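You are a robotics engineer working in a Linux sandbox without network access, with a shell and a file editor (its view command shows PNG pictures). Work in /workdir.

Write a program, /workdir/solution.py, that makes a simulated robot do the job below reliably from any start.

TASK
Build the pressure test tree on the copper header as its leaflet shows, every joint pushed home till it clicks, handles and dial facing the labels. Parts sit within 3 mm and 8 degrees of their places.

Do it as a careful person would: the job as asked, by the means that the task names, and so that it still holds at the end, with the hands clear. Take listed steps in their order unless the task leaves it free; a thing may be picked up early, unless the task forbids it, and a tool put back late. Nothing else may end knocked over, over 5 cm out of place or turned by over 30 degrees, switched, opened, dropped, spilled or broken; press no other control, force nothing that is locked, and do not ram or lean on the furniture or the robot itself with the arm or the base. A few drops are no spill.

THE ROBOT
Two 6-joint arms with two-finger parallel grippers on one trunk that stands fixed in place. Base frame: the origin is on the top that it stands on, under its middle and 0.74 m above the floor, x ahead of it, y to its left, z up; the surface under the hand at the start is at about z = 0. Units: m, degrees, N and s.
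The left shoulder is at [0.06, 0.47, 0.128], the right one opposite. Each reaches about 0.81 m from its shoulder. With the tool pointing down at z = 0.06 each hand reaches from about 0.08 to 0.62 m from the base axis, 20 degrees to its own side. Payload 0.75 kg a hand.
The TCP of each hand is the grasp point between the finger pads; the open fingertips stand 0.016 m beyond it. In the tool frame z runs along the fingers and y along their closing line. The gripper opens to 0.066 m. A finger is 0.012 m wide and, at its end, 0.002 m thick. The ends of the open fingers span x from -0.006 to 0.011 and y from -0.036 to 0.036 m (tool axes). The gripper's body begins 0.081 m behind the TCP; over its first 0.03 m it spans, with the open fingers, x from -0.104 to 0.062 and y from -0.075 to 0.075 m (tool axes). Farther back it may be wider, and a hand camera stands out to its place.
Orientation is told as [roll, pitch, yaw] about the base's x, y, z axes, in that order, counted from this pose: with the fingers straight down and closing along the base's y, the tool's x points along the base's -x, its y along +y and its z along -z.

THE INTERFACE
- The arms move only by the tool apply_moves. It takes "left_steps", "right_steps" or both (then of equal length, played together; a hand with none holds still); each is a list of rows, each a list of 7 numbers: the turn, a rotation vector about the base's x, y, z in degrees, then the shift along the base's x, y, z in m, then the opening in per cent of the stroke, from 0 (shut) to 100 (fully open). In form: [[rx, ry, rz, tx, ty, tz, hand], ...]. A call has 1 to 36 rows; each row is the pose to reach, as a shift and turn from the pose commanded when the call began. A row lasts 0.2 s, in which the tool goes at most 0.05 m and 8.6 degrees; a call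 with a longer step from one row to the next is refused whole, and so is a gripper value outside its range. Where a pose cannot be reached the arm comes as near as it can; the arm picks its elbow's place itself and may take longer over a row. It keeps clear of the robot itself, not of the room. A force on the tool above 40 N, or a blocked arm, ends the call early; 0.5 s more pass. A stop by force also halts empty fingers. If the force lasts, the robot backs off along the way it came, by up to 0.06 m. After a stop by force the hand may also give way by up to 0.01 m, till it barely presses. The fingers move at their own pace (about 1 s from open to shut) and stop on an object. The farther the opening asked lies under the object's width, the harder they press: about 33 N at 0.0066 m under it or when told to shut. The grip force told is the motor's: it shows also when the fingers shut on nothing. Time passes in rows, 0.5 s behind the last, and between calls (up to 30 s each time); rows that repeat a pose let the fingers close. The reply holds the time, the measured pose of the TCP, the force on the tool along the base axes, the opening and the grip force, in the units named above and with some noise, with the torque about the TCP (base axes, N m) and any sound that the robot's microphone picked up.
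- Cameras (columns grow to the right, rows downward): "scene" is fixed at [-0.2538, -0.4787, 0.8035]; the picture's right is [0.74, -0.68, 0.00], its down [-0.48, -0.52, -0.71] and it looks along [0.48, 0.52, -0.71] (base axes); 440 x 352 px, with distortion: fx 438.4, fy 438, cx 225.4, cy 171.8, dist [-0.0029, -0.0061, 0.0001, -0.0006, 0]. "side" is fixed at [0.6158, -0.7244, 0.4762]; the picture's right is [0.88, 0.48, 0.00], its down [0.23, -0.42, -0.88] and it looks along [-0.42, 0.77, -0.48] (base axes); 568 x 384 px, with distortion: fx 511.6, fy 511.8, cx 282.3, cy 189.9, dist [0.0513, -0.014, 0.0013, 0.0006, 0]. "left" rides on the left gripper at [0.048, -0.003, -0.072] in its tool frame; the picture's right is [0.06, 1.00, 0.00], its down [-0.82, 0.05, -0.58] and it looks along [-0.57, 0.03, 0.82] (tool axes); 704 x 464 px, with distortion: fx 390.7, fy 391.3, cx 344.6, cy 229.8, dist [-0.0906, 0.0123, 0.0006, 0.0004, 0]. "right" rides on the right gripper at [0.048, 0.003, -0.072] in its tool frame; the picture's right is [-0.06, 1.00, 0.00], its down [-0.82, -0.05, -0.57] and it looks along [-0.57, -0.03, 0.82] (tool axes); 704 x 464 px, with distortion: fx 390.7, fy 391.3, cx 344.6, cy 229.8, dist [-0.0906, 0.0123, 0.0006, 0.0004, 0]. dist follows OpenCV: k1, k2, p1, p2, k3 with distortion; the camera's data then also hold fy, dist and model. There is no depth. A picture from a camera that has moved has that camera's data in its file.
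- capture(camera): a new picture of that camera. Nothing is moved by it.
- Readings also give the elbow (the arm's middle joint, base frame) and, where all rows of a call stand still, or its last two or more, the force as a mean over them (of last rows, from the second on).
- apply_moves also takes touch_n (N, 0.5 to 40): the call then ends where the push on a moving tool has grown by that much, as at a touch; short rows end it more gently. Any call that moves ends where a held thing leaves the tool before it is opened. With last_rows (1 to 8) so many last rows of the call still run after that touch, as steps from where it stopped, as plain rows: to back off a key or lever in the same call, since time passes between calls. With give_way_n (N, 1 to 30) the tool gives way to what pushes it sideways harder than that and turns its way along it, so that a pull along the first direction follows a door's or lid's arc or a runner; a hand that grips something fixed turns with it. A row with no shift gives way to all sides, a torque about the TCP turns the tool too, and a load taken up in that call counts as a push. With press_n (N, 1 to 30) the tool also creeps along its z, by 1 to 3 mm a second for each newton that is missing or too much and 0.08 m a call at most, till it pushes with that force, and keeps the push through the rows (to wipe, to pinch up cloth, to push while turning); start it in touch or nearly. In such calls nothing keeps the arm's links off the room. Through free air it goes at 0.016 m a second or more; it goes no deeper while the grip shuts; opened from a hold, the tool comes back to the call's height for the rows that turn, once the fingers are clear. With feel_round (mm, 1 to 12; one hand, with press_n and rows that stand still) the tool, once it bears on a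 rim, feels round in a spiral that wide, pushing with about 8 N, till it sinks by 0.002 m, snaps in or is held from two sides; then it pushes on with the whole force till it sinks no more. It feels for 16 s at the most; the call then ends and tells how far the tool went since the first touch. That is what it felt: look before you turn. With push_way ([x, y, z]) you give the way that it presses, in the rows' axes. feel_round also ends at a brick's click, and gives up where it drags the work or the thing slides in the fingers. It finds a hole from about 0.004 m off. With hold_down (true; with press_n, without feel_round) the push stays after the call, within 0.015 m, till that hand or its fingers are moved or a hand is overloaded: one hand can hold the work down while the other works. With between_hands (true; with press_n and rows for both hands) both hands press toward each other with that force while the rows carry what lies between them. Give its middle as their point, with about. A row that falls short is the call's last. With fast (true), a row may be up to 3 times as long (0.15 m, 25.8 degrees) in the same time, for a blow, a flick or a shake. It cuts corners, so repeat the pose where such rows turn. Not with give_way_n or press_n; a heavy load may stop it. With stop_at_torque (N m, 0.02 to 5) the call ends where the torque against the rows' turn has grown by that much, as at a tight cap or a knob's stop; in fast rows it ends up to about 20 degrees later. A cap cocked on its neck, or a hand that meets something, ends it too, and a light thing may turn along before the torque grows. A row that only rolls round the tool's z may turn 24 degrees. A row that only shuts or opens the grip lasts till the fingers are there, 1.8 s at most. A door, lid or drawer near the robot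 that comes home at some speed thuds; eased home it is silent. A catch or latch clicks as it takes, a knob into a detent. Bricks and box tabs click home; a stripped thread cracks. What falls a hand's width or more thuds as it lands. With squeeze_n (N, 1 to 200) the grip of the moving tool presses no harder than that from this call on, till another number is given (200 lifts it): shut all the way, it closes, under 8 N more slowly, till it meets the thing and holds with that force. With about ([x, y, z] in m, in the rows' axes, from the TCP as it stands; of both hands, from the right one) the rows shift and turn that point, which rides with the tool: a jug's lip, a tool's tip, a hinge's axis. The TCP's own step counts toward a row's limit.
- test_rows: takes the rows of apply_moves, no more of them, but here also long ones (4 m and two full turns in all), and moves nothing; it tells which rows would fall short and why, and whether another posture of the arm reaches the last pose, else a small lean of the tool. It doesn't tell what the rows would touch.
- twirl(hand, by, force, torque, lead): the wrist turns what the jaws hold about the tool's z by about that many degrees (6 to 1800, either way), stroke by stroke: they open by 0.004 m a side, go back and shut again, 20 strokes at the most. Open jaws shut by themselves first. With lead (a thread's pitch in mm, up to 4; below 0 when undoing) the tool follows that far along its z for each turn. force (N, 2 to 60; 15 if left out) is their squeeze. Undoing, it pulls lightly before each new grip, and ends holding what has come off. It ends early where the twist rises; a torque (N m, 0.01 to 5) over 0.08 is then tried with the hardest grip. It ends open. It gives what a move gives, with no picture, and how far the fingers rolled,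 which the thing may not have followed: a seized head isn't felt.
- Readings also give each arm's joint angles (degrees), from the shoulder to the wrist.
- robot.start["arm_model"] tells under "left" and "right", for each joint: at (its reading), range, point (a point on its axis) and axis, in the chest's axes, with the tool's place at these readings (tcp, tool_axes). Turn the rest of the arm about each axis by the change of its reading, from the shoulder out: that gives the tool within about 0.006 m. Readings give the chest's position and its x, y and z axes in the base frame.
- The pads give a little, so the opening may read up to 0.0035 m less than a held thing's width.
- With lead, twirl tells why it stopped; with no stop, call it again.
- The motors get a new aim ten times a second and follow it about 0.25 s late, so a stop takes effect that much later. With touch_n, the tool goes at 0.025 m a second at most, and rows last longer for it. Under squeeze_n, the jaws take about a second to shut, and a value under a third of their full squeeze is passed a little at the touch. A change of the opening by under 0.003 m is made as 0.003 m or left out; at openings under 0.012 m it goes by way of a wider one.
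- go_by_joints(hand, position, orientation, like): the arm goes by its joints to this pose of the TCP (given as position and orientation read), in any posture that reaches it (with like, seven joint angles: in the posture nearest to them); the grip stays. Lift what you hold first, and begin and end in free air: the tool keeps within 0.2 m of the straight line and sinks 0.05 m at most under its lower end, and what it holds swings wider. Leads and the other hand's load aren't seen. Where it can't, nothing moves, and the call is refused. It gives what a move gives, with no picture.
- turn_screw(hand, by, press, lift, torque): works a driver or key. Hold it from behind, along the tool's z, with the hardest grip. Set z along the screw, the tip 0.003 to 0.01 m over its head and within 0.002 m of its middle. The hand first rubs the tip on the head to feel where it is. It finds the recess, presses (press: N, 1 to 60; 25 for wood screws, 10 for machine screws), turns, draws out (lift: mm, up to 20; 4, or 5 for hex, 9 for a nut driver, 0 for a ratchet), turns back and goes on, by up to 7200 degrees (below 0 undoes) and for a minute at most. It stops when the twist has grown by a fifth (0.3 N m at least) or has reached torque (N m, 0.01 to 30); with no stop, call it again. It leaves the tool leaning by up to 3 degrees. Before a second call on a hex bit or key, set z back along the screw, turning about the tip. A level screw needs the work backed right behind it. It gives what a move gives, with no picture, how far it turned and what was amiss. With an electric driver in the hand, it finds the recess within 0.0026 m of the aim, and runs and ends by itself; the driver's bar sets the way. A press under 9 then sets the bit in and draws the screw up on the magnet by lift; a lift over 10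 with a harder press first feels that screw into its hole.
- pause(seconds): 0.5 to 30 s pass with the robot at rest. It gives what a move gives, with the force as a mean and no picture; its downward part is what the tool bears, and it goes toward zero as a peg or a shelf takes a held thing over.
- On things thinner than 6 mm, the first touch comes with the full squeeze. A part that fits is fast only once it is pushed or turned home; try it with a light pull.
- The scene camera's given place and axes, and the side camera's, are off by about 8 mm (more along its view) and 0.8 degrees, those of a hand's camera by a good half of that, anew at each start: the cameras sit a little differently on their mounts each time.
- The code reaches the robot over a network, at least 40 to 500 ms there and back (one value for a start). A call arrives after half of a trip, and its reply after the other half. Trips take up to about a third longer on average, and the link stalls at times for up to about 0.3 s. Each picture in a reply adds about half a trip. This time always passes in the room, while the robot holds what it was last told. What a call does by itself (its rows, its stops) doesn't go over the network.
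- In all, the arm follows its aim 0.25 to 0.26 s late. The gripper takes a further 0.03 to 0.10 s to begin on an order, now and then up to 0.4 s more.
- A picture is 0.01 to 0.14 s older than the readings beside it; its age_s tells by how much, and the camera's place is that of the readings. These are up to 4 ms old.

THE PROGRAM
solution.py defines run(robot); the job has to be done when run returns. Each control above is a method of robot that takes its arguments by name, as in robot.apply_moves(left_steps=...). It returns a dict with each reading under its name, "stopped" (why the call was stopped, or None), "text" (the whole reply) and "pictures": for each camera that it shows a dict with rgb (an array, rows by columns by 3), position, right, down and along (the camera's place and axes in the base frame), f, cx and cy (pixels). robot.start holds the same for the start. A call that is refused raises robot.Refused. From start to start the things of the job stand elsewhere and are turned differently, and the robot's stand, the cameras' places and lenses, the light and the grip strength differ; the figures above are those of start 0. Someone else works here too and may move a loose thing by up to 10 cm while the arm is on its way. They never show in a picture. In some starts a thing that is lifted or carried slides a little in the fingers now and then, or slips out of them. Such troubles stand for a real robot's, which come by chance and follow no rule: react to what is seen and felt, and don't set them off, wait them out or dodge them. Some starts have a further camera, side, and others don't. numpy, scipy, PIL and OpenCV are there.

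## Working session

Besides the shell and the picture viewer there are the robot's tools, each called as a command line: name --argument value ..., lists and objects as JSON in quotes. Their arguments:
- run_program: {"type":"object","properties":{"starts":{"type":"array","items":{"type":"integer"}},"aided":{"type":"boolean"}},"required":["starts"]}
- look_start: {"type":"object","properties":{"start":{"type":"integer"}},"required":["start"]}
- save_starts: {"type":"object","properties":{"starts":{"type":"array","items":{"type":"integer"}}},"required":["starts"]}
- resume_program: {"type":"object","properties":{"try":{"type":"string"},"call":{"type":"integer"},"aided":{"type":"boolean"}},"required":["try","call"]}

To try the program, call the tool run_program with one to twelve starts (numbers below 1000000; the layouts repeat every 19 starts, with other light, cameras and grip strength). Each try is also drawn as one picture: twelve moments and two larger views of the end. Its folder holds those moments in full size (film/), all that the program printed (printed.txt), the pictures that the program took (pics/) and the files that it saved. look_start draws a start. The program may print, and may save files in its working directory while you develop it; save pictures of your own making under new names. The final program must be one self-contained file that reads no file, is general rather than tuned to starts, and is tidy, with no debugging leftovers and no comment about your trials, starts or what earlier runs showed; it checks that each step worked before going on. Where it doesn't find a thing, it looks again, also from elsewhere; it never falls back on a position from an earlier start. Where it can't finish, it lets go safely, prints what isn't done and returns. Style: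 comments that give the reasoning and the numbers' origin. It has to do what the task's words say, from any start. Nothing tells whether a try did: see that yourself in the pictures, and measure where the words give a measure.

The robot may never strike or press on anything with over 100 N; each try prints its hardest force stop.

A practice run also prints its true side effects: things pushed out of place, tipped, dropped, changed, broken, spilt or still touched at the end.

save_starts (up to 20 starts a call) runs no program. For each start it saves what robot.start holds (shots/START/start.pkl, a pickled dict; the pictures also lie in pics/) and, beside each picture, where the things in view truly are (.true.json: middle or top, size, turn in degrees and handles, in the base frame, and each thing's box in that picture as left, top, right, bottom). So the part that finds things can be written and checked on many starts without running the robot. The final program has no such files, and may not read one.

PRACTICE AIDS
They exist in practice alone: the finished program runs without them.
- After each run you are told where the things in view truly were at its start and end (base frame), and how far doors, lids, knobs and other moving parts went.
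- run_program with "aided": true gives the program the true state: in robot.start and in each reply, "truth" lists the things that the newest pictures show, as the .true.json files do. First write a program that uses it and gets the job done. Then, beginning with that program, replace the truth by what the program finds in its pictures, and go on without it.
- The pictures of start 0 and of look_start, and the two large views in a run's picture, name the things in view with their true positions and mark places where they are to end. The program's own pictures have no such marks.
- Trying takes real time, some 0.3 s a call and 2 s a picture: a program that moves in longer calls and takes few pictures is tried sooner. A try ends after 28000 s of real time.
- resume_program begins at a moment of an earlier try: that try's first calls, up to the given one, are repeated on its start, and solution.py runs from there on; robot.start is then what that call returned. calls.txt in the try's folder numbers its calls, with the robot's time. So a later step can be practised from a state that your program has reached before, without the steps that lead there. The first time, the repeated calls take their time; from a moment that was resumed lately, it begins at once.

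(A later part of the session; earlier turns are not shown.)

```bash
cd /workdir/dev/src; cat 10_base.py 25_parts.py 40_arm.py
```

```text
"""Builds the pressure test tree on the copper header, in the order of its leaflet.

The arms read their own pose some degrees wrong, so the program first calibrates them on the header with the hand
cameras. It finds things by fitting the outlines of measured models to the pictures. Each part is then picked up,
measured in the hand, set loosely into its socket, turned to face the labels, and pushed home from above.

Poses are 4 x 4 matrices, in metres and radians; most functions also take whole stacks of them.
"""
from functools import cached_property, lru_cache
from itertools import product
from operator import itemgetter

import cv2
import numpy as np
from scipy.optimize import least_squares
from scipy.spatial import ConvexHull
from scipy.spatial.transform import Rotation

MM = 1e-3
DEG = np.pi / 180
X, Y, Z = 0, 1, 2
UP = np.array([0, 0, 1.0])
inv, norm, first = np.linalg.inv, np.linalg.norm, itemgetter(0)


# ------------------------------------------------------------------------------------------------------------ poses

def shift(x=0.0, y=0.0, z=0.0):
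    offset = np.stack(np.broadcast_arrays(x, y, z), -1)
    pose = np.tile(np.eye(4), offset.shape[:-1] + (1, 1))
    pose[..., :3, 3] = offset
    return pose


def turn(axis, angle):
    i, j = (axis + 1) % 3, (axis + 2) % 3
    pose = np.tile(np.eye(4), np.shape(angle) + (1, 1))
    pose[..., i, i] = pose[..., j, j] = np.cos(angle)
    pose[..., j, i] = np.sin(angle)
    pose[..., i, j] = -np.sin(angle)
    return pose


def carry(pose, points):
    """The points (n x 3) of a frame, in the frame's parent."""
    return np.asarray(points) @ np.swapaxes(pose[..., :3, :3], -1, -2) + pose[..., None, :3, 3]


def rotvec(matrix):
    return Rotation.from_matrix(matrix[..., :3, :3].reshape(-1, 3, 3)).as_rotvec().reshape(matrix.shape[:-2] + (3,))


def nudge(pose, twist):
    """The pose moved by a small turn and shift (six numbers) in its own axes."""
    step = shift(*twist[3:])
    step[:3, :3] = Rotation.from_rotvec(twist[:3]).as_matrix()
    return pose @ step


def gap(a, b):
    """The twist that nudges a to b."""
    step = inv(a) @ b
    return np.concatenate([rotvec(step), step[..., :3, 3]], -1)


def travel(a, b):
    """The turn and shift from a to b in the base's axes, which is how rows are told."""
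    return np.concatenate([rotvec(b @ inv(a)), b[..., :3, 3] - a[..., :3, 3]], -1)


def wrap(angle):
    return (angle + np.pi) % (2 * np.pi) - np.pi


def grid(*axes):
    """All combinations of the values, as one flat array for each axis."""
    return [a.ravel() for a in np.meshgrid(*axes, indexing="ij")]


def around(step):
    return np.arange(-180, 180, step) * DEG


FINGERS_DOWN = np.diag([-1.0, 1.0, -1.0, 1.0])      # the tool at orientation [0, 0, 0]


def pointing(heading, lean, flip=0):
    """A tool that leans from straight down toward the heading; flipped, its camera is on the upper side."""
    return turn(Z, heading) @ turn(Y, -np.asarray(lean)) @ FINGERS_DOWN @ turn(Z, np.pi * np.asarray(flip))


# ------------------------------------------------------------------------------------------------------- kinematics

# Link lengths and joint ranges are those of arm_model. Its third joint is fixed and left out here, and the left
# arm counts three joints the other way round.
HANDS = ("left", "right")
SHOULDER = {"left": shift(0.06, 0.47, 0.128), "right": shift(0.06, -0.47, 0.128)}
SENSE = {"left": np.array([-1, 1, 1, -1, 1, -1]), "right": np.ones(6)}
UPPER_ARM, CRANK, FOREARM, HAND = np.hypot(0.05955, 0.3), np.arctan2(0.05955, 0.3), 0.3, 0.1997
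# The elbow and the wrist are also kept from being straight, where small moves of the tool swing the joints widely.
JOINT_RANGE = np.array([[-175, -104, 24, -175, 12, -175], [175, 70, 178, 175, 126, 175]]) * DEG


def forward(hand, joints):
    """The tool's pose and the elbow's place."""
    q = np.moveaxis(joints * SENSE[hand], -1, 0)
    elbow = SHOULDER[hand] @ turn(Z, q[0]) @ turn(Y, q[1] + CRANK) @ shift(z=UPPER_ARM)
    wrist = elbow @ turn(Y, q[2] - CRANK) @ shift(z=FOREARM)
    return wrist @ turn(Z, q[3]) @ turn(Y, q[4]) @ turn(Z, q[5]) @ shift(z=HAND), elbow[..., :3, 3]


def backward(hand, tool):
    """The joints for a tool pose, elbow up. Out of reach, the elbow comes out straight and so out of range."""
    wrist = tool[..., :3, 3] - HAND * tool[..., :3, Z] - SHOULDER[hand][:3, 3]
    x, y, z = np.moveaxis(wrist, -1, 0)
    bend = np.arccos(np.clip((x * x + y * y + z * z - UPPER_ARM ** 2 - FOREARM ** 2)
                             / (2 * UPPER_ARM * FOREARM), -1, 1))
    waist = np.arctan2(y, x)
    lean = np.arctan2(np.hypot(x, y), z) - np.arctan2(FOREARM * np.sin(bend), UPPER_ARM + FOREARM * np.cos(bend))
    rest = turn(Y, -lean - bend) @ turn(Z, -waist) @ tool
    return np.stack([waist, lean - CRANK, bend + CRANK, np.arctan2(rest[..., 1, 2], rest[..., 0, 2]),
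                     np.arccos(np.clip(rest[..., 2, 2], -1, 1)),
                     np.arctan2(rest[..., 2, 1], -rest[..., 2, 0])], -1) * SENSE[hand]


# ------------------------------------------------------------------------------------------------------------ parts

# Heights over the bench, in mm, at which the joints of a finished stack open: each part goes 21.5 mm deep.
JOINT_DEPTH = 21.5
PIPE_TOP = SOCKET_TOP - JOINT_DEPTH + 72
VALVE_TOP = PIPE_TOP - JOINT_DEPTH + 70


def lying(height, middle, rolls=(0,), rise=0):
    """Poses on the bench, about the middle of the part; unrolled, its -x side is up."""
    return [shift(z=height * MM) @ turn(Y, (90 - rise) * DEG) @ turn(Z, roll * DEG) @ shift(z=-middle * MM)
            for roll in rolls]


def on_axis(low, high):
    return np.outer(np.linspace(low, high, 8), [0, 0, MM])


def ring(axis, radius, height):
    return (shift(z=height) @ turn(axis, around(45)))[:, :3] @ [0, radius, 0, 1] * MM


class Kind:
    """What parts of one sort share. Lengths are given in mm.

    mouth: the height of the joint that it goes into.   play: how much higher it rests till it has clicked.
    holds: where the fingers can take it: height on its axis, width there, dislike, and perhaps the only headings.
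    rests: groups of poses in which it can lie about.   keyed: it must face the labels.
    probes: points in it that show a material (None: its own colour) from any side, or that must not.
    hollow: how deep the shut fingertips sink into its upper end.
    """

    def __init__(self, length, middle, mouth, play, holds, rests, probes, keyed=False, hollow=0):
        self.hollow = hollow * MM
        self.length, self.middle, self.mouth, self.play = length * MM, middle * MM, mouth * MM, play * MM
        self.holds, self.rests, self.probes, self.keyed = holds, rests, probes, keyed
        self.end_for_end = shift(z=self.length) @ turn(X, np.pi)


STANDING = [np.eye(4)]
FACES, EDGES = np.array([-90, 90]) * DEG, np.array([0, 180]) * DEG
PIPE = Kind(72, 36, SOCKET_TOP, 1.7,
            holds=[(54, 15.9, 0), (42, 15.9, 0.2)],
            rests=[STANDING, lying(8, 36)],
            probes=[(None, on_axis(26, 68), True), (None, ring(Z, 5, 32), True), (None, ring(Z, 5, 62), True),
                    (None, on_axis(80, 90), False), (None, on_axis(-16, -8), False), (None, ring(Z, 17, 32), False),
                    (None, ring(Z, 17, 62), False)])
VALVE = Kind(70, 35, PIPE_TOP, 13, keyed=True, hollow=10,
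             holds=[(35, 30.2, 0), (54, 27, 0.1), (60, 27, 0.3), (16, 27, 0.3), (10, 27, 0.5)],
             rests=[STANDING, lying(15, 35, (-72, -50, -25, 0, 25, 50, 72)), lying(27.5, 35, [180], rise=29)],
             probes=[(None, np.linspace((-24, -17, 35), (-24, 17, 35), 8) * MM, True), (BRASS, on_axis(8, 22), True),
                     (BRASS, on_axis(48, 62), True)])
ARRESTOR = Kind(98, 60, VALVE_TOP, 1.2,
                holds=[(52, 26.1, 0), (67, 26.1, 0.1), (82, 26.1, 0.5), (12, 15.9, 2)],
                rests=[lying(13, 60)],
                probes=[(BLACK, on_axis(55, 77), True), (COPPER, on_axis(4, 46), True), (COPPER, on_axis(85, 94), True)])
GAUGE = Kind(92, 66, VALVE_TOP, 1.2, keyed=True,
             holds=[(66, 51, 0, EDGES), (68, 22, 0, FACES), (34, 19, 0.6, EDGES), (12, 15.9, 2)],
             rests=[lying(11, 66, [180]), lying(11, 66)],
             probes=[(BRASS, on_axis(3, 33), True), (BRASS, on_axis(-14, -8), False),
                     ((BLACK, WHITE), ring(X, 18, 66), True)])
NIPPLE = Kind(69, 38, VALVE_TOP, 1.2,
              holds=[(38, 24, 0), (12, 15.9, 2), (63, 9.7, 2)],
              rests=[lying(11, 38, rise=6)],
              probes=[(GREEN, on_axis(60, 67), True), (BRASS, on_axis(3, 28), True), (BRASS, on_axis(32, 54), True)])


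class Part:
    def __init__(self, name, kind, shape, stack):
        self.name, self.kind, self.shape, self.stack = name, kind, shape, stack
        self.pose = None                            # None while it is not known where it is
        self.last_pose = None
        self.missed = []                            # tool poses in which taking or pressing it has failed
        self.seated = self.home = False
        self.pushes = 0
        self.either_end = kind is VALVE             # its ends look alike, yet only one clicks onto a pipe
        self.probes = [(np.ravel(stack if materials is None else materials), *rest) for materials, *rest in kind.probes]

    def lose(self):
        """Its pose is in doubt till it is seen again."""
        self.last_pose, self.pose, self.seated = self.pose, None, False

    def middle(self, pose=None):
        return (self.pose if pose is None else pose)[..., :3, :] @ [0, 0, self.kind.middle, 1]

    def alike(self, a, b):
        near = norm(self.middle(a) - self.middle(b), axis=-1) < 12 * MM
        return near & (abs(a[..., :3, Z] @ b[:3, Z]) > 0.85) & ((a[..., :3, X] @ b[:3, X] > 0.7) | (not self.kind.keyed))


def parts_in_order():
    """The leaflet's steps: pipes, valves of the same colours, arrestor on HOT, gauge on COLD, nipple on RETURN."""
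    colours = {"red": RED, "blue": BLUE, "white": WHITE}
    return [*(Part(f"{name} pipe", PIPE, pipe_shape(colour), colour) for name, colour in colours.items()),
            *(Part(f"{name} valve", VALVE, valve_shape(colour), colour) for name, colour in colours.items()),
            Part("arrestor", ARRESTOR, arrestor_shape(), RED), Part("gauge", GAUGE, gauge_shape(), BLUE),
            Part("nipple", NIPPLE, nipple_shape(), WHITE)]


# ------------------------------------------------------------------------------------------------------------- arms

STROKE = 66 * MM
EMPTY = 5 * MM                                      # the thinnest hold on any part is 9.7 mm wide
FINGERTIP = np.array([4, 0, 16]) * MM               # the middle of the shut fingers' end, in the tool's axes
STIFFNESS = np.array([45, 240, 180, 40, 55, 12])    # N m / rad of the joints, from the force read against deflection


class Stuck(Exception):
    """The job cannot go on."""


class Link:
    """The robot, its latest readings, and whether the joint at hand has been heard to click."""

    def __init__(self, robot):
        self.robot, self.readings, self.clicked = robot, robot.start, False

    def call(self, control, **arguments):
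        self.readings = getattr(self.robot, control)(**arguments)
        self.clicked |= any(sound in str(self.readings.get("heard")) for sound in ("snap", "click"))
        return self.readings["stopped"]


def camera_pose(picture):
    pose = shift(*picture["position"])
    pose[:3, :3] = Rotation.from_matrix(np.transpose([picture[a] for a in ("right", "down", "along")])).as_matrix()
    return pose


class Arm:
    """Joints are always told as they read. Tool poses are true ones: the calibrated offsets lie between the two."""

    def __init__(self, link, hand):
        self.link, self.hand = link, hand
        picture = link.readings["pictures"][hand]
        self.lens = Lens(picture)
        self.told_mount = self.mount = inv(self.read_pose) @ camera_pose(picture)
        self.offsets = np.zeros(6)
        self.asked_opening = self.opening
        self.woods = []                             # the bench's tone in each of its pictures

    def reading(self, name):
        return np.array(self.link.readings[f"{self.hand}_{name}"], dtype=float)

    @property
    def read_pose(self):
        pose = shift(*self.reading("position"))
        pose[:3, :3] = Rotation.from_euler("xyz", self.reading("orientation") * DEG).as_matrix()
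        return pose @ FINGERS_DOWN

    @property
    def joints(self):
        return backward(self.hand, self.read_pose)

    @property
    def tool(self):
        return self.tool_at(self.joints)

    @property
    def opening(self):
        return float(self.reading("opening"))

    @property
    def holding(self):
        return self.asked_opening == 0 and self.opening > EMPTY

    @property
    def load(self):
        """The upward force on the tool."""
        return self.reading("wrist_force")[Z]

    def tool_at(self, joints):
        return forward(self.hand, joints + self.offsets)[0]

    def joints_for(self, tool):
        return backward(self.hand, tool) - self.offsets

    def look(self, close=True):
        picture = self.link.robot.capture(camera=self.hand)["pictures"][self.hand]
        joints = backward(self.hand, camera_pose(picture) @ inv(self.told_mount))
        return View(self, picture, joints, self.opening, close)

    def in_sight(self, seen):
        """Whether points in the camera's axes are well inside its picture and not behind the open fingers."""
        pixels = self.lens.project(seen)
        index = np.clip(pixels, 0, self.lens.size - 1).astype(int) // 2
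        return (seen[..., Z] > 0.04) & self.lens.shows(pixels, 20) & ~self.blind[index[..., 1], index[..., 0]]

    def play(self, steps, **options):
        """Plays turns and shifts as rows; tells why the call was stopped, if it was."""
        percent = float(np.clip(100 * self.asked_opening / STROKE, 0, 100))
        rows = [[*map(float, np.r_[step[:3] / DEG, step[3:]]), percent] for step in steps]
        return self.link.call("apply_moves", **{f"{self.hand}_steps": rows}, **options)

    def ramp(self, step, **options):
        """One straight step, in rows of 15 mm and 5 degrees at most, and a row in which the arm catches up."""
        n = min(2 + int(max(norm(step[:3]) / (5 * DEG), norm(step[3:]) / (15 * MM))), 35)
        return self.play(np.outer(np.r_[1:n + 1, n] / n, step), **options)

    def set_opening(self, opening):
        if opening != self.asked_opening or abs(self.opening - opening) > 3 * MM:
            self.asked_opening = opening
            self.play(np.zeros((1, 6)))

    def way_to(self, tool):
        """Steps are counted from the pose read, not the one commanded: the arm's sag then drops out."""
        return travel(self.read_pose, forward(self.hand, self.joints_for(tool))[0])

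    def follow(self, path, pace):
        """Runs along closely spaced joint values, in rows of at most pace (m) and 6 degrees."""
        poses = forward(self.hand, path)[0]
        steps = travel(poses[:-1], poses[1:])
        rows = np.r_[0, np.cumsum(np.max([norm(steps[:, :3], axis=1) / (6 * DEG), norm(steps[:, 3:], axis=1) / pace,
                                          abs(np.diff(path, axis=0)).max(1) / (9 * DEG)], 0))]
        marks = np.linspace(0, rows[-1], int(rows[-1]) + 2)
        poses = forward(self.hand, np.stack([np.interp(marks, rows, joint) for joint in path.T], 1))[0]
        for k in range(0, len(poses) - 1, 36):
            stopped = self.play(travel(poses[k], poses[k + 1:k + 37]))
            if stopped:
                return stopped
        return None

    def close_in(self, tool, way, stations, tries=5, watch=True):
        """Comes to a pose along a direction, by stops at these distances before it (mm), correcting at each.

        The shoulder has 1.3 degrees of friction play, so the tool is never sent back the way it came. Each move also
        scatters by about 1 mm, so only part of a small sideways error is taken out at a time.
        """
        for distance in [*stations, *[0] * tries]:
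            step = self.way_to(shift(*(-distance * MM * way)) @ tool)
            ahead = step[3:] @ way
            step[3:] -= ahead * way
            if distance == 0 and ahead < 1.2 * MM:
                return None
            if norm(step[3:]) < 3 * MM:
                step *= 0.7
            step[3:] += max(ahead, 0) * way
            stopped = self.ramp(step)
            if stopped:
                return stopped
            if watch and self.reading("wrist_force") @ way < -12:
                return "touch"
        return None

    def step_for(self, force, point):
        """The step of the command that lets the soft joints bear this force at a point without the tool moving."""
        joints = self.joints
        slopes = travel(forward(self.hand, joints)[0], forward(self.hand, joints + 1e-6 * np.eye(6))[0]) / 1e-6
        return -(slopes @ np.r_[np.cross(point - self.tool[:3, 3], force), force] / STIFFNESS) @ slopes

    def push_down(self, spot, axis, extra):
        """Pushes down with a spot of the tool, 3 N harder at each step, and tells whether something clicked.

        Pushed by a plain downward command, the soft arm also pushes sideways, and a joint then binds and takes twice
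        the force. So each step is reckoned through the joints' stiffness, and steers the spot onto the joint's axis.
        Calls end at a reading of 40 N, friction included; from just under that, a last step adds the extra force.
        """
        total, log = np.zeros(6), []
        start = self.tool
        for _ in range(40):
            force, point = self.reading("wrist_force"), carry(self.tool, [spot])[0]
            last = force[Z] > 35
            step = self.step_for(np.r_[-0.35 * force[:2], 3 + last * extra], point)
            step[3:5] += np.clip(0.4 * (axis - point)[:2], -1.5 * MM, 1.5 * MM)
            stopped = self.play(np.outer([1, 1, 1] if last else [0.5, 1, 1], step))
            total = 0 * total if stopped else total + step      # after a stop the command is at the pose reached
            log.append([*self.reading("wrist_force").round(), *((carry(self.tool, [spot])[0] - axis) / MM).round(1)])
            if stopped or last or self.link.clicked:
                break
        note("pushed", self.link.clicked, " ".join("(%.0f %.0f %.0f|%.1f %.1f %.1f)" % tuple(row) for row in log[::-1][::2][:6][::-1]))
        self.ramp(-total)
        return self.link.clicked


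# ------------------------------------------------------------------------------------------------------- clearances

def box_points(xs, ys, zs, step=19):
    return np.c_[tuple(grid(*(np.linspace(*span, 2 + int(np.ptp(span) / step)) for span in (xs, ys, zs))))] * MM


# The gripper's body in the tool's axes, from pictures that the other hand took: rails, motor, the two cameras with
# their struts. Wrist and arm are balls.
BODY = np.concatenate([box_points((-22, 22), (-75, 75), (-104, -68), 23), box_points((-38, 30), (-22, 22), (-135, -84), 35),
                       box_points((-106, -58), (-21, 21), (-137, -92), 27), box_points((40, 62), (-11, 11), (-94, -72), 23),
                       np.array([[-115, -21, -124], [-115, 21, -124]]) * MM])
WRIST_RADIUS = 38 * MM


def finger_points(opening):
    z = np.array([16, 11, 5, -2, -10, -20, -32, -45, -60])[:, None, None, None]
    depth = 16 - z
    x = -0.9 - 0.365 * depth + np.array([0, 0.5, 1])[:, None, None] * (9.9 + 0.563 * depth + 7 * (z < -40))
    y = opening / MM / 2 + np.concatenate([0.1 * depth, np.minimum(1.9 + 0.43 * depth, 29)], -2)
    return np.stack(np.broadcast_arrays(x, y * np.array([-1, 1]), z), -1).reshape(-1, 3) * MM


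# Columns of a table of clearances, with the least that will do for a hand at work and what is ample. Fingers may
# nudge a loose part. The body keeps above all that may lie flat on the bench unseen.
TIPS_BENCH, TIPS_FIXED, TIPS_LOOSE, BODY_BENCH, BODY_THINGS, LOAD, SLACK = range(7)
LEAST = np.array([2 * MM, 1 * MM, -4 * MM, 38 * MM, 9 * MM, 6 * MM, 3 * DEG])
AMPLE = np.array([5 * MM, 7 * MM, 5 * MM, 55 * MM, 30 * MM, 20 * MM, 16 * DEG])


def slack(joints):
    return np.minimum(joints - JOINT_RANGE[0], JOINT_RANGE[1] - joints).min(-1)


def clearances(arm, joints, opening, things, load=None):
    """For each row of joints, how far fingers, body and load (points in the tool's axes) keep from the things.

    things: shape, pose, whether it is loose, and a margin to keep from it.
    """
    tool, elbow = forward(arm.hand, joints + arm.offsets)
    wrist = tool[:, :3, 3] - HAND * tool[:, :3, Z]
    balls = [wrist + 0.04 * tool[:, :3, Z], *(wrist + share * (elbow - wrist) for share in (0, 0.15, 0.3, 0.5, 0.75, 1))]
    groups = [(carry(tool, finger_points(opening)), 0, TIPS_FIXED, TIPS_BENCH), (carry(tool, BODY), 0, BODY_THINGS, BODY_BENCH),
              (np.stack(balls, 1), WRIST_RADIUS, BODY_THINGS, BODY_BENCH)]
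    if load is not None:
        groups.append((carry(tool, load), 0, LOAD, LOAD))
    table = np.ones((len(joints), len(LEAST)))
    table[:, SLACK] = slack(joints)
    for points, radius, column, bench in groups:
        table[:, bench] = np.minimum(table[:, bench], points[..., Z].min(1) - radius)
        low, high = points.min(1) - radius, points.max(1) + radius
        for shape, pose, loose, margin in things:
            bounds = carry(pose, shape.bounds)
            near = np.flatnonzero(((low < bounds.max(0) + margin + 0.035) & (high > bounds.min(0) - margin - 0.035)).all(1))
            if len(near):
                local = (points[near].reshape(-1, 3) - pose[:3, 3]) @ pose[:3, :3]
                distance = shape.distance(local).reshape(len(near), -1).min(1) - radius - margin
                into = TIPS_LOOSE if loose and column == TIPS_FIXED else column
                table[near, into] = np.minimum(table[near, into], distance)
    return table


def strain(table):
    """0 where all clearances are ample, 1 more for each that is at its least, and infinite beyond that."""
    want = np.maximum(AMPLE - table, 0) / (AMPLE - LEAST)
    return np.where((want > 1).any(-1), np.inf, (want ** 2).sum(-1))


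def find_path(arm, goal, things, load, random):
    """Closely spaced joint values from where the arm is to the goal, or None.

    The way leads over three stops, at which the shoulder may have lifted the arm and the wrist may turn early or late.
    It should widen its clearance from that of its two ends to 30 mm. Where none does, the best is bent by chance
    till it does, or at least keeps what the ends have.
    """
    def judge(stops):
        stops = [start, *np.clip(stops, *JOINT_RANGE), goal]
        path = np.concatenate([np.linspace(a, b, 2 + int(abs(b - a).max() / (1.5 * DEG))) for a, b in zip(stops, stops[1:])])
        table = clearances(arm, path, arm.opening, things, load)
        table[:, BODY_BENCH] -= 25 * MM
        room = table[:, :SLACK].min(1)
        gone = np.r_[0, np.cumsum(norm(np.diff(arm.tool_at(path)[:, :3, 3], axis=0), axis=1))]
        wanted = np.minimum(np.minimum(room[0] + 0.2 * gone, room[-1] + 0.2 * (gone[-1] - gone)), 30 * MM) - 3 * MM
        lack = np.maximum(wanted - room, 0)
        return lack.max() and lack.max() + lack.mean() + 0.005 * gone[-1], stops[1:-1], path, room

    start, lift, best = arm.joints, np.eye(6)[1] * DEG, (np.inf,)
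    middles = [(start + goal) / 2, np.r_[start[:3], goal[3:]], np.r_[goal[:3], start[3:]]]
    ways = [[start - a * lift, middle - (a + b) / 2 * lift, goal - b * lift]
            for middle in middles for a, b in sorted(product((0, 7, 15, 28), repeat=2), key=sum)]
    for k in range(450):
        stops = ways[k] if k < len(ways) else best[1] + random.normal(0, 12 * DEG, (3, 6)) * (random.random((3, 6)) < 0.25)
        best = min(best, judge(stops), key=first)
        lack, _, path, room = best
        if not lack or k > 150 and room.min() > min(room[0], room[-1], 18 * MM) - 4 * MM:
            return path
    return None
```

```bash
cd /workdir/dev/src; cat 70_job.py
```

```text
# ---------------------------------------------------------------------------------------------------------- the job

# Where the bench has not been surveyed, the hands keep over all that can stand on it (pipes: 72 mm), and before a
# leaflet that is taken to run along its whole far side, from 0.4 m on. Both reach from y = 0 to the right.
UNSEEN_PARTS = Shape(300).box((-200, 800), (-1800, 0), (-10, 85), WOOD)
UNSEEN_LEAFLET = Shape(300).hull([(400 + x, y, z) for x, z in ((0, 0), LEAFLET_TOP, (400, 0), (400, LEAFLET_TOP[1]))
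                                  for y in (-1800, 0)], WHITE)
# The bench ends at stud walls. The left one can be as near as the left arm's foot allows, and is 0.63 m from the header.
SIDE_WALL = Shape(300).box((-400, 900), (0, 200), (0, 900), WOOD)
BACK_WALL = Shape(300).box((690, 900), (-900, 900), (0, 900), WOOD)
# To the right lies the next job. Its round trim plate is nearest; this is the room that it takes, from the header.
NEXT_JOB = Shape(20).lathe([(0, 0, STEEL), (87, 0, STEEL), (87, 34, STEEL), (0, 34)], at=(-15, -480, 0)).box(
    (105, 155), (-545, -430), (0, 38), STEEL)
PARKED_ARM = Shape(100).box((-60, 390), (-80, 80), (240, 600), BLACK)
PARKING = {"left": shift(0.27, 0.45, 0.27), "right": shift(0.27, -0.47, 0.27)}
HEADER_MARKS = np.c_[tuple(grid([-48, 0], [-85, -42, 0, 42, 85], [35]))] * MM
BENCH = np.c_[tuple(grid(np.arange(0.05, 0.56, 0.02), np.arange(-0.5, 0.51, 0.02), [0.015]))]


class Bench:
    """What is known of the bench, and how the arms get about on it and look at it."""

    def __init__(self, robot):
        self.link = Link(robot)
        self.arms = [Arm(self.link, hand) for hand in HANDS]
        self.parts = parts_in_order()
        self.fixtures = {"trunk": (TRUNK, np.eye(4))}
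        self.bounds = [(UNSEEN_PARTS, shift(y=0.9)), (UNSEEN_LEAFLET, shift(y=0.9)), (SIDE_WALL, shift(y=0.575)),
                       (BACK_WALL, np.eye(4))]
        self.doubt = 30 * MM                        # how far from its reading a hand may be, till it is calibrated
        self.header = None
        self.random = np.random.default_rng(0)

    def scenery(self, *but):
        """Shapes and poses of all that is known to show in pictures."""
        return [*self.fixtures.values(),
                *((part.shape, part.pose) for part in self.parts if part.pose is not None and part not in but)]

    def obstacles(self, arm, *but):
        parked = (PARKED_ARM, shift(y=PARKING[self.other(arm).hand][Y, 3]))
        loose = [NEXT_JOB, *(part.shape for part in self.parts if not part.seated)]
        return [(shape, pose, shape in loose, self.doubt + 8 * MM * (shape in (LEAFLET, TRUNK)))
                for shape, pose in [*self.scenery(*but), *self.bounds, parked]]

    # ---- getting about

    def other(self, arm):
        return self.arms[self.arms[0] is arm]

    def park(self, arm):
        """Before its own shoulder, out of the other arm's way."""
        joints = arm.joints_for(PARKING[arm.hand] @ FINGERS_DOWN)
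        return abs(arm.joints - joints).max() < 8 * DEG or self.move(arm, joints)

    def move(self, arm, goal, load=None, but=()):
        """Takes the arm through free air to these joints; tells whether it got there."""
        path = find_path(arm, goal, self.obstacles(arm, *but), load, self.random)
        if path is None or arm.follow(path, 30 * MM if load is None else 20 * MM):
            return False
        return abs(arm.joints - goal).max() < 6 * DEG

    def go(self, arm, goal, **options):
        return self.park(self.other(arm)) and self.move(arm, goal, **options)

    # ---- looking

    def viewpoints(self, arm, points, distances, most_lean):
        """Chance postures in which the arm's camera looks at some of the points, and which of them each one sees."""
        n, draw = 3000, self.random.uniform
        tool = pointing(draw(-np.pi, np.pi, n), draw(0, most_lean, n)) @ turn(Z, draw(-np.pi, np.pi, n))
        # The fingers leave the upper part of the picture free, so the aim is a little above its middle.
        aimed = carry(tool @ arm.mount, [[0, -0.15, 1]] * draw(*distances, (n, 1, 1)))[:, 0]
        joints = arm.joints_for(shift(*(self.random.choice(points, n) - aimed).T) @ tool)
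        joints = joints[slack(joints) > 8 * DEG][:500]
        table = clearances(arm, joints, STROKE, self.obstacles(arm))
        joints = joints[(table[:, :SLACK].min(1) > 20 * MM)
                        & (abs(arm.tool_at(joints)[:, Y, 3] - SHOULDER[arm.hand][Y, 3]) < 0.65)]
        camera = arm.tool_at(joints) @ arm.mount
        seen = carry(inv(camera), points)
        sees = arm.in_sight(seen) & (norm(seen, axis=-1) < 1.2 * distances[1])
        return joints, sees, (camera[:, None, Z, 3] - points[:, Z]) / norm(seen, axis=-1)

    def tour(self, stops):
        """Takes a picture at each of the (arm, joints), the nearest next."""
        views = []
        for arm in self.arms:
            left = [joints for owner, joints in stops if owner is arm]
            while left:
                joints = left.pop(int(np.argmin(abs(left - arm.joints).max(1))))
                if self.go(arm, joints):
                    arm.set_opening(STROKE)
                    views.append(arm.look(close=False))
        return views

    def survey(self, points, distances=(0.24, 0.33), most=18):
        """Pictures that together show each of the points twice, from at least 45 degrees above."""
        options = [(arm, joints, sees & (steep > 0.7)) for arm in self.arms
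                   for joints, sees, steep in zip(*self.viewpoints(arm, points, distances, 45 * DEG))]
        sights, wanted, stops = np.array([option[2] for option in options]), np.full(len(points), 2), []
        while options and len(stops) < most and (sights @ wanted).max() > 0.02 * len(points):
            best = (sights @ wanted).argmax()
            stops.append(options[best][:2])
            wanted = np.maximum(wanted - sights[best], 0)
            sights[best] = False
        return self.tour(stops)

    def look_around(self, arm, points, count):
        """Pictures of the points from postures that differ as much as may be."""
        joints, sees, steep = self.viewpoints(arm, points, (0.19, 0.3), 90 * DEG)
        joints = joints[(sees.mean(1) >= 0.8) & (steep.min(1) > 0.4)]
        chosen = list(joints[:1])
        while 0 < len(chosen) < count:
            chosen.append(joints[norm((joints[:, None] - chosen) * [2, 2, 2, 1, 1.5, 0.5], axis=2).min(1).argmax()])
        return self.tour([(arm, posture) for posture in chosen])

    def calibrate(self):
        """Surveys the bench, finds the header and calibrates both arms on it. Gives all the pictures."""
        for arm in self.arms:
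            arm.set_opening(STROKE)
            arm.blind = cv2.dilate(arm.look(close=False).hidden([]).astype("u1"), np.ones((15, 15), "u1")) > 0
        views = []
        for _ in range(3):
            views += self.survey(BENCH)
            if all(measure_mount(arm, [view for view in views if view.arm is arm][-6:]) for arm in self.arms):
                for view in views:
                    sight_header(view)
                if any(view.header for view in views):
                    break
        else:
            raise Stuck("the header was not found")
        for _ in range(3):
            header, good = calibrate(self.arms, views)
            short = [arm for arm in self.arms if sum(view.arm is arm for view in good) < 11]
            if not short:
                break
            for arm in short:
                fresh = self.look_around(arm, carry(header, HEADER_MARKS), 10)
                for view in fresh:
                    sight_header(view)
                views += fresh
            header, _ = calibrate(self.arms, views)
            for view in views:
                sight_header(view, header)
        self.header, good = calibrate(self.arms, views)
        if min(sum(view.arm is arm for view in good) for arm in self.arms) < 6:
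            raise Stuck("the arms could not be calibrated")
        self.fixtures["header"], self.doubt = (HEADER, self.header), 0
        return views

    def find_fixtures(self, views):
        """Finds the pipes' block and the peg strip, which are screwed down square to the header, and the leaflet."""
        heading, side = np.arctan2(self.header[Y, X], self.header[X, X]), self.header[Y, 3]
        for name, shape in (("block", PIPE_BLOCK), ("strip", PEG_STRIP)):
            top = top_view(views, shape.hulls[0][2][:, Z].max(), pine)
            for known, pose in self.fixtures.values():
                top[known.distance(carry(inv(pose), MAP_PLACES)).reshape(MAP_SIZE) < 12 * MM] = pine(0)
            pose, contrast = find_border(top, rectangle(shape), heading, 0)
            if contrast > 0.12:
                self.fixtures[name] = shape, pose
        # Beyond 0.5 m to the header's right stands another job, which is not surveyed.
        self.bounds[0] = UNSEEN_PARTS, shift(y=side - 0.5)
        self.bounds[2] = SIDE_WALL, shift(y=max(0.575, side + 0.62))
        self.bounds.append((NEXT_JOB, self.header))
        half = LEAFLET_WIDTH / 2
        pose, contrast = find_border(top_view(views, 0, paper), [(25, half), (0, half), (0, -half), (25, -half)],
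                                     heading, 12 * DEG)
        if contrast > 0.5:
            self.fixtures["leaflet"] = LEAFLET, pose
            self.bounds[1] = UNSEEN_LEAFLET, shift(y=side - 0.48)

    def find_parts(self, views, parts):
        """Seeks the parts, first for clear finds, which then hide what lies behind them, then for weaker ones."""
        for enough in (0.55, 0.35):
            missing = [part for part in parts if part.pose is None]
            maps = [view.material_maps() * ~view.hidden(self.scenery()) for view in views if missing]
            for part in missing:
                hints = [] if part.last_pose is None else [part.last_pose]
                if part.kind is PIPE and "block" in self.fixtures:
                    hints.extend(self.fixtures["block"][1] @ BLOCK_HOLES)
                part.pose = find_part(part, views, maps, self.scenery(), enough, hints)

    def centre_block(self):
        """Three pipes in a row of its holes tell the block's place better than its faint edges do."""
        pipes = [part.pose[:3, 3] for part in self.parts if part.kind is PIPE and part.pose is not None]
        if "block" in self.fixtures and len(pipes) == 3:
            pose = self.fixtures["block"][1]
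            x, y, _ = carry(inv(pose), pipes).T
            if np.ptp(y) < 8 * MM:
                self.fixtures["block"] = PIPE_BLOCK, pose @ shift(x.mean(), y.mean() - np.sign(y.mean()) * BLOCK_HOLES[0, Y, 3])
```

```bash
cd /workdir/dev/src; cat 80_work.py
```

```text
# ---------------------------------------------------------------------------------------------------------- the job

FACING = 3 * DEG                                    # well inside the 8 allowed; a part cannot be turned after its click
RIM = JOINT_DEPTH * MM                              # how high over its place a part is as it meets its socket
ENTERED = RIM - 4.5 * MM                            # any lower, it is past the socket's chamfer
# The right end of a valve meets its pipe's seal 13 mm over its place and clicks from 6 mm; the other end just slides on.
SLID_ON = 4 * MM
DRAG = 20 * MM
TIGHT = 2.5                                         # a pick costs this much with about two clearances at their least


def grip_height(held):
    """The height on a held part's axis that lies between the pads."""
    return (inv(held) @ [GRIP_SPOT, 0, 6 * MM, 1])[Z]


def note(*words):
    pass


class Job(Bench):
    def place(self, part):
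        """Where the part belongs."""
        return self.header @ shift(0, SOCKET_SIDE[part.stack] * SOCKET_SPACING * MM, part.kind.mouth - RIM)

    def yaw(self, part):
        turned = inv(self.header) @ part.pose
        return np.arctan2(turned[Y, X], turned[X, X])

    def height(self, part):
        return (part.pose - self.place(part))[Z, 3]

    def in_socket(self, part):
        return (part.pose is not None and norm((part.pose - self.place(part))[:2, 3]) < 6 * MM
                and abs(self.height(part)) < ENTERED and part.pose[Z, Z] > np.cos(10 * DEG))

    # ---- measuring

    def sight(self, views, part, guess, turns, shifts):
        """How well close pictures show the part about where it is guessed, and its pose there, or None."""
        others = self.scenery(part)
        pose, _, found, length = fit_outline(views, part.shape, guess, trust(guess, turns, shifts, part.kind.middle),
                                             others, (10, 8, 6, 4, 3, 3))
        score = found * np.sqrt(match(views, part.shape, pose, others)[0]) * (length > 25)
        note("  sight", part.name, travel(guess, pose), found, length, score)
        return score, pose if score > 0.3 else None

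    def check_bench(self, view, part):
        """Measures a loose part anew, and those beside it: someone may have moved them."""
        for other in self.parts:
            if (other is not part and other.pose is not None and not other.seated and view.shows(other.middle())
                    and norm(other.middle() - part.middle()) < 0.1
                    and match([view], other.shape, other.pose, self.scenery(other))[1] > 0.6):
                _, pose = self.sight([view], other, other.pose, 2 * DEG, 2 * MM)
                other.pose = other.pose if pose is None else pose
        part.lose()
        _, part.pose = self.sight([view], part, part.last_pose, 3 * DEG, np.array([4, 4, 2]) * MM)

    def check_socket(self, view, part):
        """Measures a part that should stand in its socket. Its height was felt, and shows poorly from above."""
        part.lose()
        _, part.pose = self.sight([view], part, part.last_pose, np.array([2, 2, 12]) * DEG, np.array([2, 2, 0.7]) * MM)
        part.seated = self.in_socket(part)
        if part.pose is not None:
            note("  socket", (part.pose - self.place(part))[:3, 3] / MM, self.yaw(part) / DEG, np.arccos(part.pose[Z, Z]) / DEG)

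    def in_hand(self, view, part, guess):
        """The held part's pose in the tool, or None. The pads keep it centred, but let it slide and swing between them."""
        to_camera, others, spot = inv(view.arm.mount), view.staged(self.scenery(part)), grip_height(guess)
        pivot = shift(*carry(guess, [[0, 0, spot]])[0])

        def staging(pose):
            return [(part.shape, to_camera @ pose), *others]

        def fit(swing, slide):
            start = pivot @ turn(Y, swing * DEG) @ inv(pivot) @ guess @ shift(z=slide * MM)
            weight = trust(start, np.array([4, 7, 4]) * DEG, np.array([4, 0.7, 4]) * MM, spot)
            weight[2, :] = weight[:, 2] = 0
            weight[2, 2] = (10 * DEG) ** -2
            pose, _, found, length = fit_outline([view], part.shape, start, weight, (), (12, 9, 6, 4, 3, 3), staging)
            score = found * np.sqrt(view.colour_match(staging(pose))[0]) * (length > 25)
            # A part seldom moves in the fingers, so it takes a clearly longer match of outlines to say that it has.
            return score * length / (1.15 if swing or slide else 1), score, pose

        fits = [fit(0, slide) for slide in (0, -7, 7, -14, 14)]
        if max(fits, key=first)[1] < 0.45:
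            fits += [fit(swing, slide) for swing in (-40, -20, 20, 40) for slide in (-10, 0, 10)]
        _, score, pose = max(fits, key=first)
        note("  in hand", travel(guess, pose), score)
        return pose if score > 0.28 else None

    def find_in_socket(self, part):
        """Looks at the part's socket from several sides, which shows the height of what is in it."""
        place, views = self.place(part), []
        for arm in sorted(self.arms, key=lambda arm: norm((arm.tool - place)[:3, 3])):
            if len(views) < 3:
                views += self.look_around(arm, carry(place, on_axis(15, part.kind.length / MM)), 4)
        guesses = [shift(z=height) @ place @ turn(Z, yaw) for yaw in (around(30) if part.kind.keyed else [0])
                   for height in np.arange(0, part.kind.play, 6 * MM)]
        if views:
            guesses.sort(key=lambda guess: -match(views, part.shape, guess, self.scenery(part))[0])
            _, part.pose = max((self.sight(views, part, guess, np.array([3, 3, 15]) * DEG, np.array([2, 2, 5]) * MM)
                                for guess in guesses[:5]), key=first)
        part.seated = self.in_socket(part)
        if part.seated and part.kind is VALVE and self.height(part) < SLID_ON:
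            part.pose, part.seated, part.either_end = part.pose @ VALVE.end_for_end, False, False

    def search(self, part):
        """Looks for a part with new pictures: where it last was, then all over the bench, then from nearer by."""
        last, rounds = part.last_pose, [(BENCH, (0.24, 0.36), 18), (BENCH, (0.18, 0.26), 30)]
        if last is not None:
            rounds.insert(0, (BENCH[norm((BENCH - part.middle(last))[:, :2], axis=1) < 0.17], (0.24, 0.33), 6))
        for points, distances, most in rounds:
            if last is not None and norm((last - self.place(part))[:2, 3]) < 30 * MM and last[Z, 3] > 30 * MM:
                self.find_in_socket(part)
            if part.pose is None:
                self.find_parts(self.survey(points, distances, most), [part])
                if part.pose is not None and part.kind is VALVE and last is not None and part.pose[:3, Z] @ last[:3, Z] < 0:
                    part.pose = part.pose @ VALVE.end_for_end
            if part.pose is not None:
                return
        raise Stuck(f"the {part.name} was not found")

    # ---- handling

    def back_off(self, arm, opening, tool):
        """Lets go and draws back along the fingers, to the stand-off from this pose."""
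        arm.set_opening(opening)
        arm.close_in(tool @ shift(z=-STAND_OFF), -tool[:3, Z], (40,), tries=1, watch=False)

    def lift(self, arm, height):
        """Straight up, with a correction every 12 mm, as a socket binds a part that is drawn askew."""
        arm.close_in(shift(z=height) @ arm.tool, UP, np.arange(height / MM - 10, 5, -12), tries=1, watch=False)

    def take(self, part, pick, measure):
        """Comes to the part, measuring it twice on the way, and shuts the fingers on it; tells whether they hold it."""
        arm, planned, spot = pick.arm, pick.pose @ pick.grasp, [[0, 0, pick.grasp[Z, 3]]]
        arm.set_opening(STROKE)
        if not self.go(arm, arm.joints_for(planned @ shift(z=-STAND_OFF))):
            part.missed.append(planned)
            return False
        for short, stations, tries in ((30 * MM, (14,), 1), (0, (19, 11, 6, 3), 4)):
            measure(arm.look(), part)
            if part.pose is None:
                break
            if not part.kind.keyed:
                part.pose = part.pose @ turn(Z, -gap(pick.pose, part.pose)[Z])
            # The tool keeps the planned turn, for which its clearances were reckoned.
            moved = (carry(part.pose, spot) - carry(pick.pose, spot))[0]
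            if norm(moved) > 7 * MM or norm(gap(pick.pose, part.pose)[:3]) > 12 * DEG:
                break
            arm.set_opening(pick.opening)
            if arm.close_in(shift(*moved) @ planned @ shift(z=-short), planned[:3, Z], stations, tries):
                note("  touched", arm.reading("wrist_force"), travel(shift(*moved) @ planned, arm.tool))
                break
        else:
            note("  at grasp", travel(shift(*moved) @ planned, arm.tool), arm.reading("wrist_force"))
            arm.set_opening(0)
            note("  grip", arm.opening / MM, pick.width / MM)
            if abs(arm.opening + 1.7 * MM - pick.width) < 4 * MM:       # the pads give by about 1.7 mm
                return True
        part.missed.append(planned)
        self.back_off(arm, max(arm.asked_opening, pick.opening), planned)
        return False

    def pick_up(self, part, pick):
        """Takes the part off the bench; gives its pose in the tool, or None."""
        note("pick", part.name, pick.arm.hand, pick.cost, pick.grasp[:3, 3] / MM, np.arccos(-pick.grasp[Z, Z]) / DEG, pick.arm.joints_for(pick.pose @ pick.grasp) / DEG)
        part.pose = pick.pose
        if not self.take(part, pick, self.check_bench):
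            return None
        held = inv(pick.arm.tool) @ part.pose
        self.lift(pick.arm, LIFT)
        return shift(y=-carry(held, [[0, 0, grip_height(held)]])[0, Y]) @ held     # the fingers have centred it

    def plan(self, part, pose, early=False):
        """The best pick that leads straight to the socket, and the best of any: when it is the part's turn, or early."""
        built = [] if early else [other for other in self.parts[:self.parts.index(part)] if not other.home]
        stacks = [(other.shape, self.place(other), False, 0) for other in built]
        picks = [plan_pick(arm, part, pose, self.place(part), self.obstacles(arm, part, *built) + stacks) for arm in self.arms]
        return [best_of(column) for column in zip(*picks)]

    def touch(self, part, point, stroke):
        """Cost, tool pose and arm of the best way to make a stroke with the shut fingertips."""
        return min(((*plan_touch(arm, part, point, stroke, self.obstacles(arm, part)), arm) for arm in self.arms), key=first)

    def drag(self, part):
        """Draws a part that no hand can get round a little way into the open, with the shut fingertips on its top."""
        skin, others, options = carry(part.pose, part.shape.skin), self.scenery(part), []
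        spots = carry(part.pose, np.outer([0.2, 0.5, 0.8], UP) * part.kind.length) + UP * 0.1
        spots[:, Z] -= [part.shape.cast(carry(inv(part.pose), [spot])[0], -part.pose[Z:Z + 1, :3])[0][0] for spot in spots]
        for strokes, stroke in product((1, 2.5), turn(Z, around(45))[:, :3, X] * DRAG):
            free = all(shape.distance(carry(inv(pose), skin + stroke)).min() > 0 for shape, pose in others)
            pick = free and self.plan(part, shift(*strokes * stroke) @ part.pose, early=True)[1]
            for spot in spots[np.isfinite(spots[:, Z])] if pick else ():
                cost, tool, arm = self.touch(part, spot, stroke)
                options.append((pick.cost + cost + strokes + norm(spot - part.middle()) / DRAG, tool, arm, stroke))
        cost, tool, arm, stroke = min(options, key=first, default=[np.inf] * 4)
        if cost == np.inf:
            raise Stuck(f"no hand can get at the {part.name}")
        note("drag", arm.hand, cost, stroke / MM, np.arccos(-tool[Z, Z]) / DEG)
        part.missed.append(tool)
        arm.set_opening(0)
        if self.go(arm, arm.joints_for(shift(z=LIFT) @ tool)):
            arm.close_in(tool, -UP, (28, 18, 10, 4))
            arm.play(np.zeros((4, 6)), press_n=3, push_way=[0, 0, -1])
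            note("  on top", travel(tool, arm.tool), arm.reading("wrist_force"))
            arm.play(np.outer(np.linspace(0.1, 1, 10), np.r_[0, 0, 0, 1.2 * stroke]), press_n=2, push_way=[0, 0, -1])
            note("  dragged", travel(tool, arm.tool), arm.reading("wrist_force"))
            self.lift(arm, LIFT)
            part.lose()

    def set_aside(self, part):
        """Moves a part into the open beforehand, if the stacks that come before it would bar the way to it."""
        for _ in range(6):
            if part.pose is None:
                self.search(part)
            later = self.plan(part, part.pose)[1]
            if later and later.cost < TIGHT:
                return
            now = self.plan(part, part.pose, early=True)[1]
            if later and (not now or later.cost < now.cost + 1):
                return
            if not now:
                self.drag(part)
            elif (held := self.pick_up(part, now)) is not None:
                seen = self.in_hand(now.arm.look(), part, held)
                self.lay_down(now.arm, part, held if seen is None else seen, now.opening)

    def bring(self, part):
        """Picks the part up and sets it loosely into its socket, or else down where that can be done from."""
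        direct, any_pick = self.plan(part, part.pose)
        pick = direct or any_pick
        if pick is None:
            return self.drag(part)
        arm, held, seat = pick.arm, self.pick_up(part, pick), None
        if held is None:
            return
        for _ in range(10):
            seen = self.in_hand(arm.look(), part, held) if arm.holding else None
            if seen is None:
                break
            moved, held = travel(held, seen), seen
            part.pose = arm.tool @ held
            if seat is None or norm(moved[:3]) > 6 * DEG or norm(moved[3:]) > 6 * MM:
                seat = plan_seat(arm, part, held, pick.opening, self.place(part), self.obstacles(arm, part))
                if seat is None:
                    break
                if not self.carry_to(arm, part, held, shift(z=LIFT) @ seat):
                    seat = None
                continue
            bears = self.insert(arm, part, held, seat)
            if not arm.holding:
                break
            if part.kind is VALVE and self.height(part) < SLID_ON and not bears:
                note("reversed")
                part.either_end, held, seat = False, held @ VALVE.end_for_end, None
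            elif bears and self.height(part) < ENTERED:
                part.pose = shift(z=0 if part.kind is not VALVE else self.height(part) - part.kind.play) @ seat
                self.back_off(arm, pick.opening, arm.tool)
                arm.set_opening(STROKE)
                return self.check_socket(arm.look(), part)
            self.lift(arm, LIFT + part.kind.play - self.height(part))
        self.lay_down(arm, part, held, pick.opening)

    def carry_to(self, arm, part, held, pose):
        return self.move(arm, arm.joints_for(pose @ inv(held)), carry(held, part.shape.skin[::3]), [part])

    def insert(self, arm, part, held, seat):
        """Lowers the held part into its socket in small steps; tells whether it came to bear, well short of the click."""
        home, felt = shift(z=-part.kind.play) @ seat @ inv(held), False
        arm.close_in(shift(z=RIM + 2 * MM) @ home, -UP, (16, 10, 6, 3))
        bearing = 4.5 + np.clip(arm.load, 0, 3)                     # the joints' friction reads as up to 3 N
        log = [travel(home, arm.tool)[3:] / MM, arm.load]
        for _ in range(20):
            part.pose = arm.tool @ held
            height = self.height(part)
            if height < (SLID_ON if part.kind is VALVE else -5 * MM) or not arm.holding or self.link.clicked:
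                break
            if arm.load < bearing:
                arm.close_in(shift(z=height - (3.5 if height > 6 * MM else 2) * MM) @ home, -UP, (), tries=1)
            elif ENTERED < height < RIM + 8 * MM and not felt:      # it stands on the rim
                arm.play(np.zeros((3, 6)), press_n=6, feel_round=5, push_way=[0, 0, -1])
                felt = True
                log.append("felt")
            else:
                break
            log.append("%.1f/%.0f" % (travel(home, arm.tool)[5] / MM, arm.load))
        note("  insert", *log, travel(home, arm.tool), arm.reading("wrist_force"))
        return arm.load >= bearing or self.link.clicked

    def lay_down(self, arm, part, held, opening):
        """Lays the held part on a free spot, if possible on one from which a hand can take it to its socket."""
        choices = []
        for pose in rest_choices(arm, part, held, opening, self.obstacles(arm, part), self.random)[:40] if arm.holding else ():
            direct, any_pick = self.plan(part, pose)
            choices.append((direct.cost if direct else 10 + (any_pick.cost if any_pick else 10), pose))
            if len(choices) >= 4 and min(choices, key=first)[0] < 0.2 * len(choices):      # ever less choosy
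                break
        note("  spots", *(cost for cost, _ in choices))
        for _, pose in sorted(choices, key=first)[:5]:
            if self.carry_to(arm, part, held, shift(z=LIFT) @ pose):
                arm.close_in(pose @ inv(held), -UP, (30, 18, 9, 4))
                note("laid", part.middle(pose) / MM, travel(pose, arm.tool @ held), arm.reading("wrist_force"))
                part.pose = arm.tool @ held
                part.lose()                                         # it may roll
                return self.back_off(arm, opening, arm.tool)
            if not arm.holding:
                break
        if arm.holding:
            raise Stuck(f"the {part.name} could not be laid down")
        part.pose, part.either_end = arm.tool @ held, part.kind is VALVE
        part.lose()
        print(f"The {part.name} slipped out of the fingers.")

    def twist(self, part):
        """Turns a seated part toward the labels, by as much as one grip allows."""
        pose = shift(z=self.height(part)) @ self.place(part) @ turn(Z, self.yaw(part))
        plans = [plan_twist(arm, part, pose, -self.yaw(part), self.obstacles(arm, part)) for arm in self.arms]
        pick = best_of(pick for pick, _ in plans)
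        if pick is None:
            raise Stuck(f"no hand can turn the {part.name}")
        arm, angle = pick.arm, plans[self.arms.index(pick.arm)][1]
        note("twist", part.name, arm.hand, pick.cost, angle / DEG, pick.grasp[:3, 3] / MM, np.arccos(-pick.grasp[Z, Z]) / DEG)
        if not self.take(part, pick, self.check_socket):
            return
        if part.kind is VALVE:                      # round, so the fingers do not square it
            angle -= gap(pick.pose, part.pose)[Z]
        else:
            part.pose = pick.pose
        start, axis = arm.tool, self.place(part)
        arc = axis @ turn(Z, np.linspace(0, angle, 30)) @ inv(axis) @ start
        arm.follow(arm.joints_for(arc), 6 * MM)
        for _ in range(3):
            short = travel(arm.tool, arc[-1])[Z]
            if abs(short) > 0.7 * DEG:
                arm.ramp(travel(arm.tool, axis @ turn(Z, short) @ inv(axis) @ arm.tool))
        note("  twisted", travel(arc[-1], arm.tool), arm.reading("wrist_force"))
        part.pose = part.pose @ turn(Z, angle)
        self.back_off(arm, pick.opening, arm.tool)
        arm.set_opening(STROKE)
        self.check_socket(arm.look(), part)

    def press(self, part):
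        """Pushes a seated part home with the shut fingertips, after a last look at how it faces."""
        end = [[0, 0, part.kind.length]]
        top = carry(shift(z=self.height(part)) @ self.place(part), end)[0]
        cost, tool, arm = self.touch(part, top, -UP * (part.kind.play + part.kind.hollow))
        if tool is None:
            raise Stuck(f"no hand can press the {part.name}")
        note("press", arm.hand, cost, np.arccos(-tool[Z, Z]) / DEG)
        part.missed.append(tool)
        arm.set_opening(STROKE)
        if not self.go(arm, arm.joints_for(shift(z=LIFT) @ tool)):
            return
        self.check_socket(arm.look(), part)
        if not part.seated or part.kind.keyed and abs(self.yaw(part)) > FACING + DEG:
            return
        # A loose part may lean by 5 degrees. The fingers go to where its top is, and then bring that onto the axis.
        tool = shift(*(carry(part.pose, end)[0] - top)) @ tool
        arm.set_opening(0)
        arm.close_in(shift(z=2 * MM - 0.6 * part.kind.hollow) @ tool, -UP, (28, 18, 10, 4))
        note("  over top", travel(tool, arm.tool), arm.reading("wrist_force"))
        part.home = arm.push_down(FINGERTIP - UP * part.kind.hollow / 2, top, min(10 * part.pushes, 30))
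        part.pushes += 1
        self.lift(arm, LIFT + part.kind.play + part.kind.hollow)
        if part.home:
            part.pose = self.place(part) @ turn(Z, self.yaw(part))
        else:
            part.lose()

    def fit(self, part):
        """Goes on with a part, always by what was last seen of it, till it has clicked home."""
        self.link.clicked = False
        for _ in range(30):
            if part.home:
                return
            if part.pose is None:
                self.search(part)
            elif not part.seated:
                self.bring(part)
            elif part.kind.keyed and abs(self.yaw(part)) > FACING and not self.link.clicked:
                self.twist(part)
            else:
                self.press(part)
        raise Stuck(f"the {part.name} would not go home")

    def prepare(self):
        views = self.calibrate()
        self.find_fixtures(views)
        self.find_parts(views, self.parts)
        self.centre_block()

    def let_go(self, arm):
        """Lowers whatever the hand still holds till it touches, lets it go and parks."""
        if arm.holding:
            arm.ramp(np.r_[0, 0, 0, 0, 0, -arm.tool[Z, 3]], touch_n=8)
            self.back_off(arm, min(arm.opening + 12 * MM, STROKE), arm.tool)
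        self.park(arm)


def run(robot):
    job = Job(robot)
    try:
        job.prepare()
        for part in job.parts:
            job.set_aside(part)
        for part in job.parts:
            job.fit(part)
    except (Stuck, robot.Refused) as reason:
        print(f"Stopped: {reason}.")
    for arm in job.arms:
        job.let_go(arm)
    missing = [part.name for part in job.parts if not part.home]
    print(f"Not done: {', '.join(missing)}." if missing else "The tree is built.")
```

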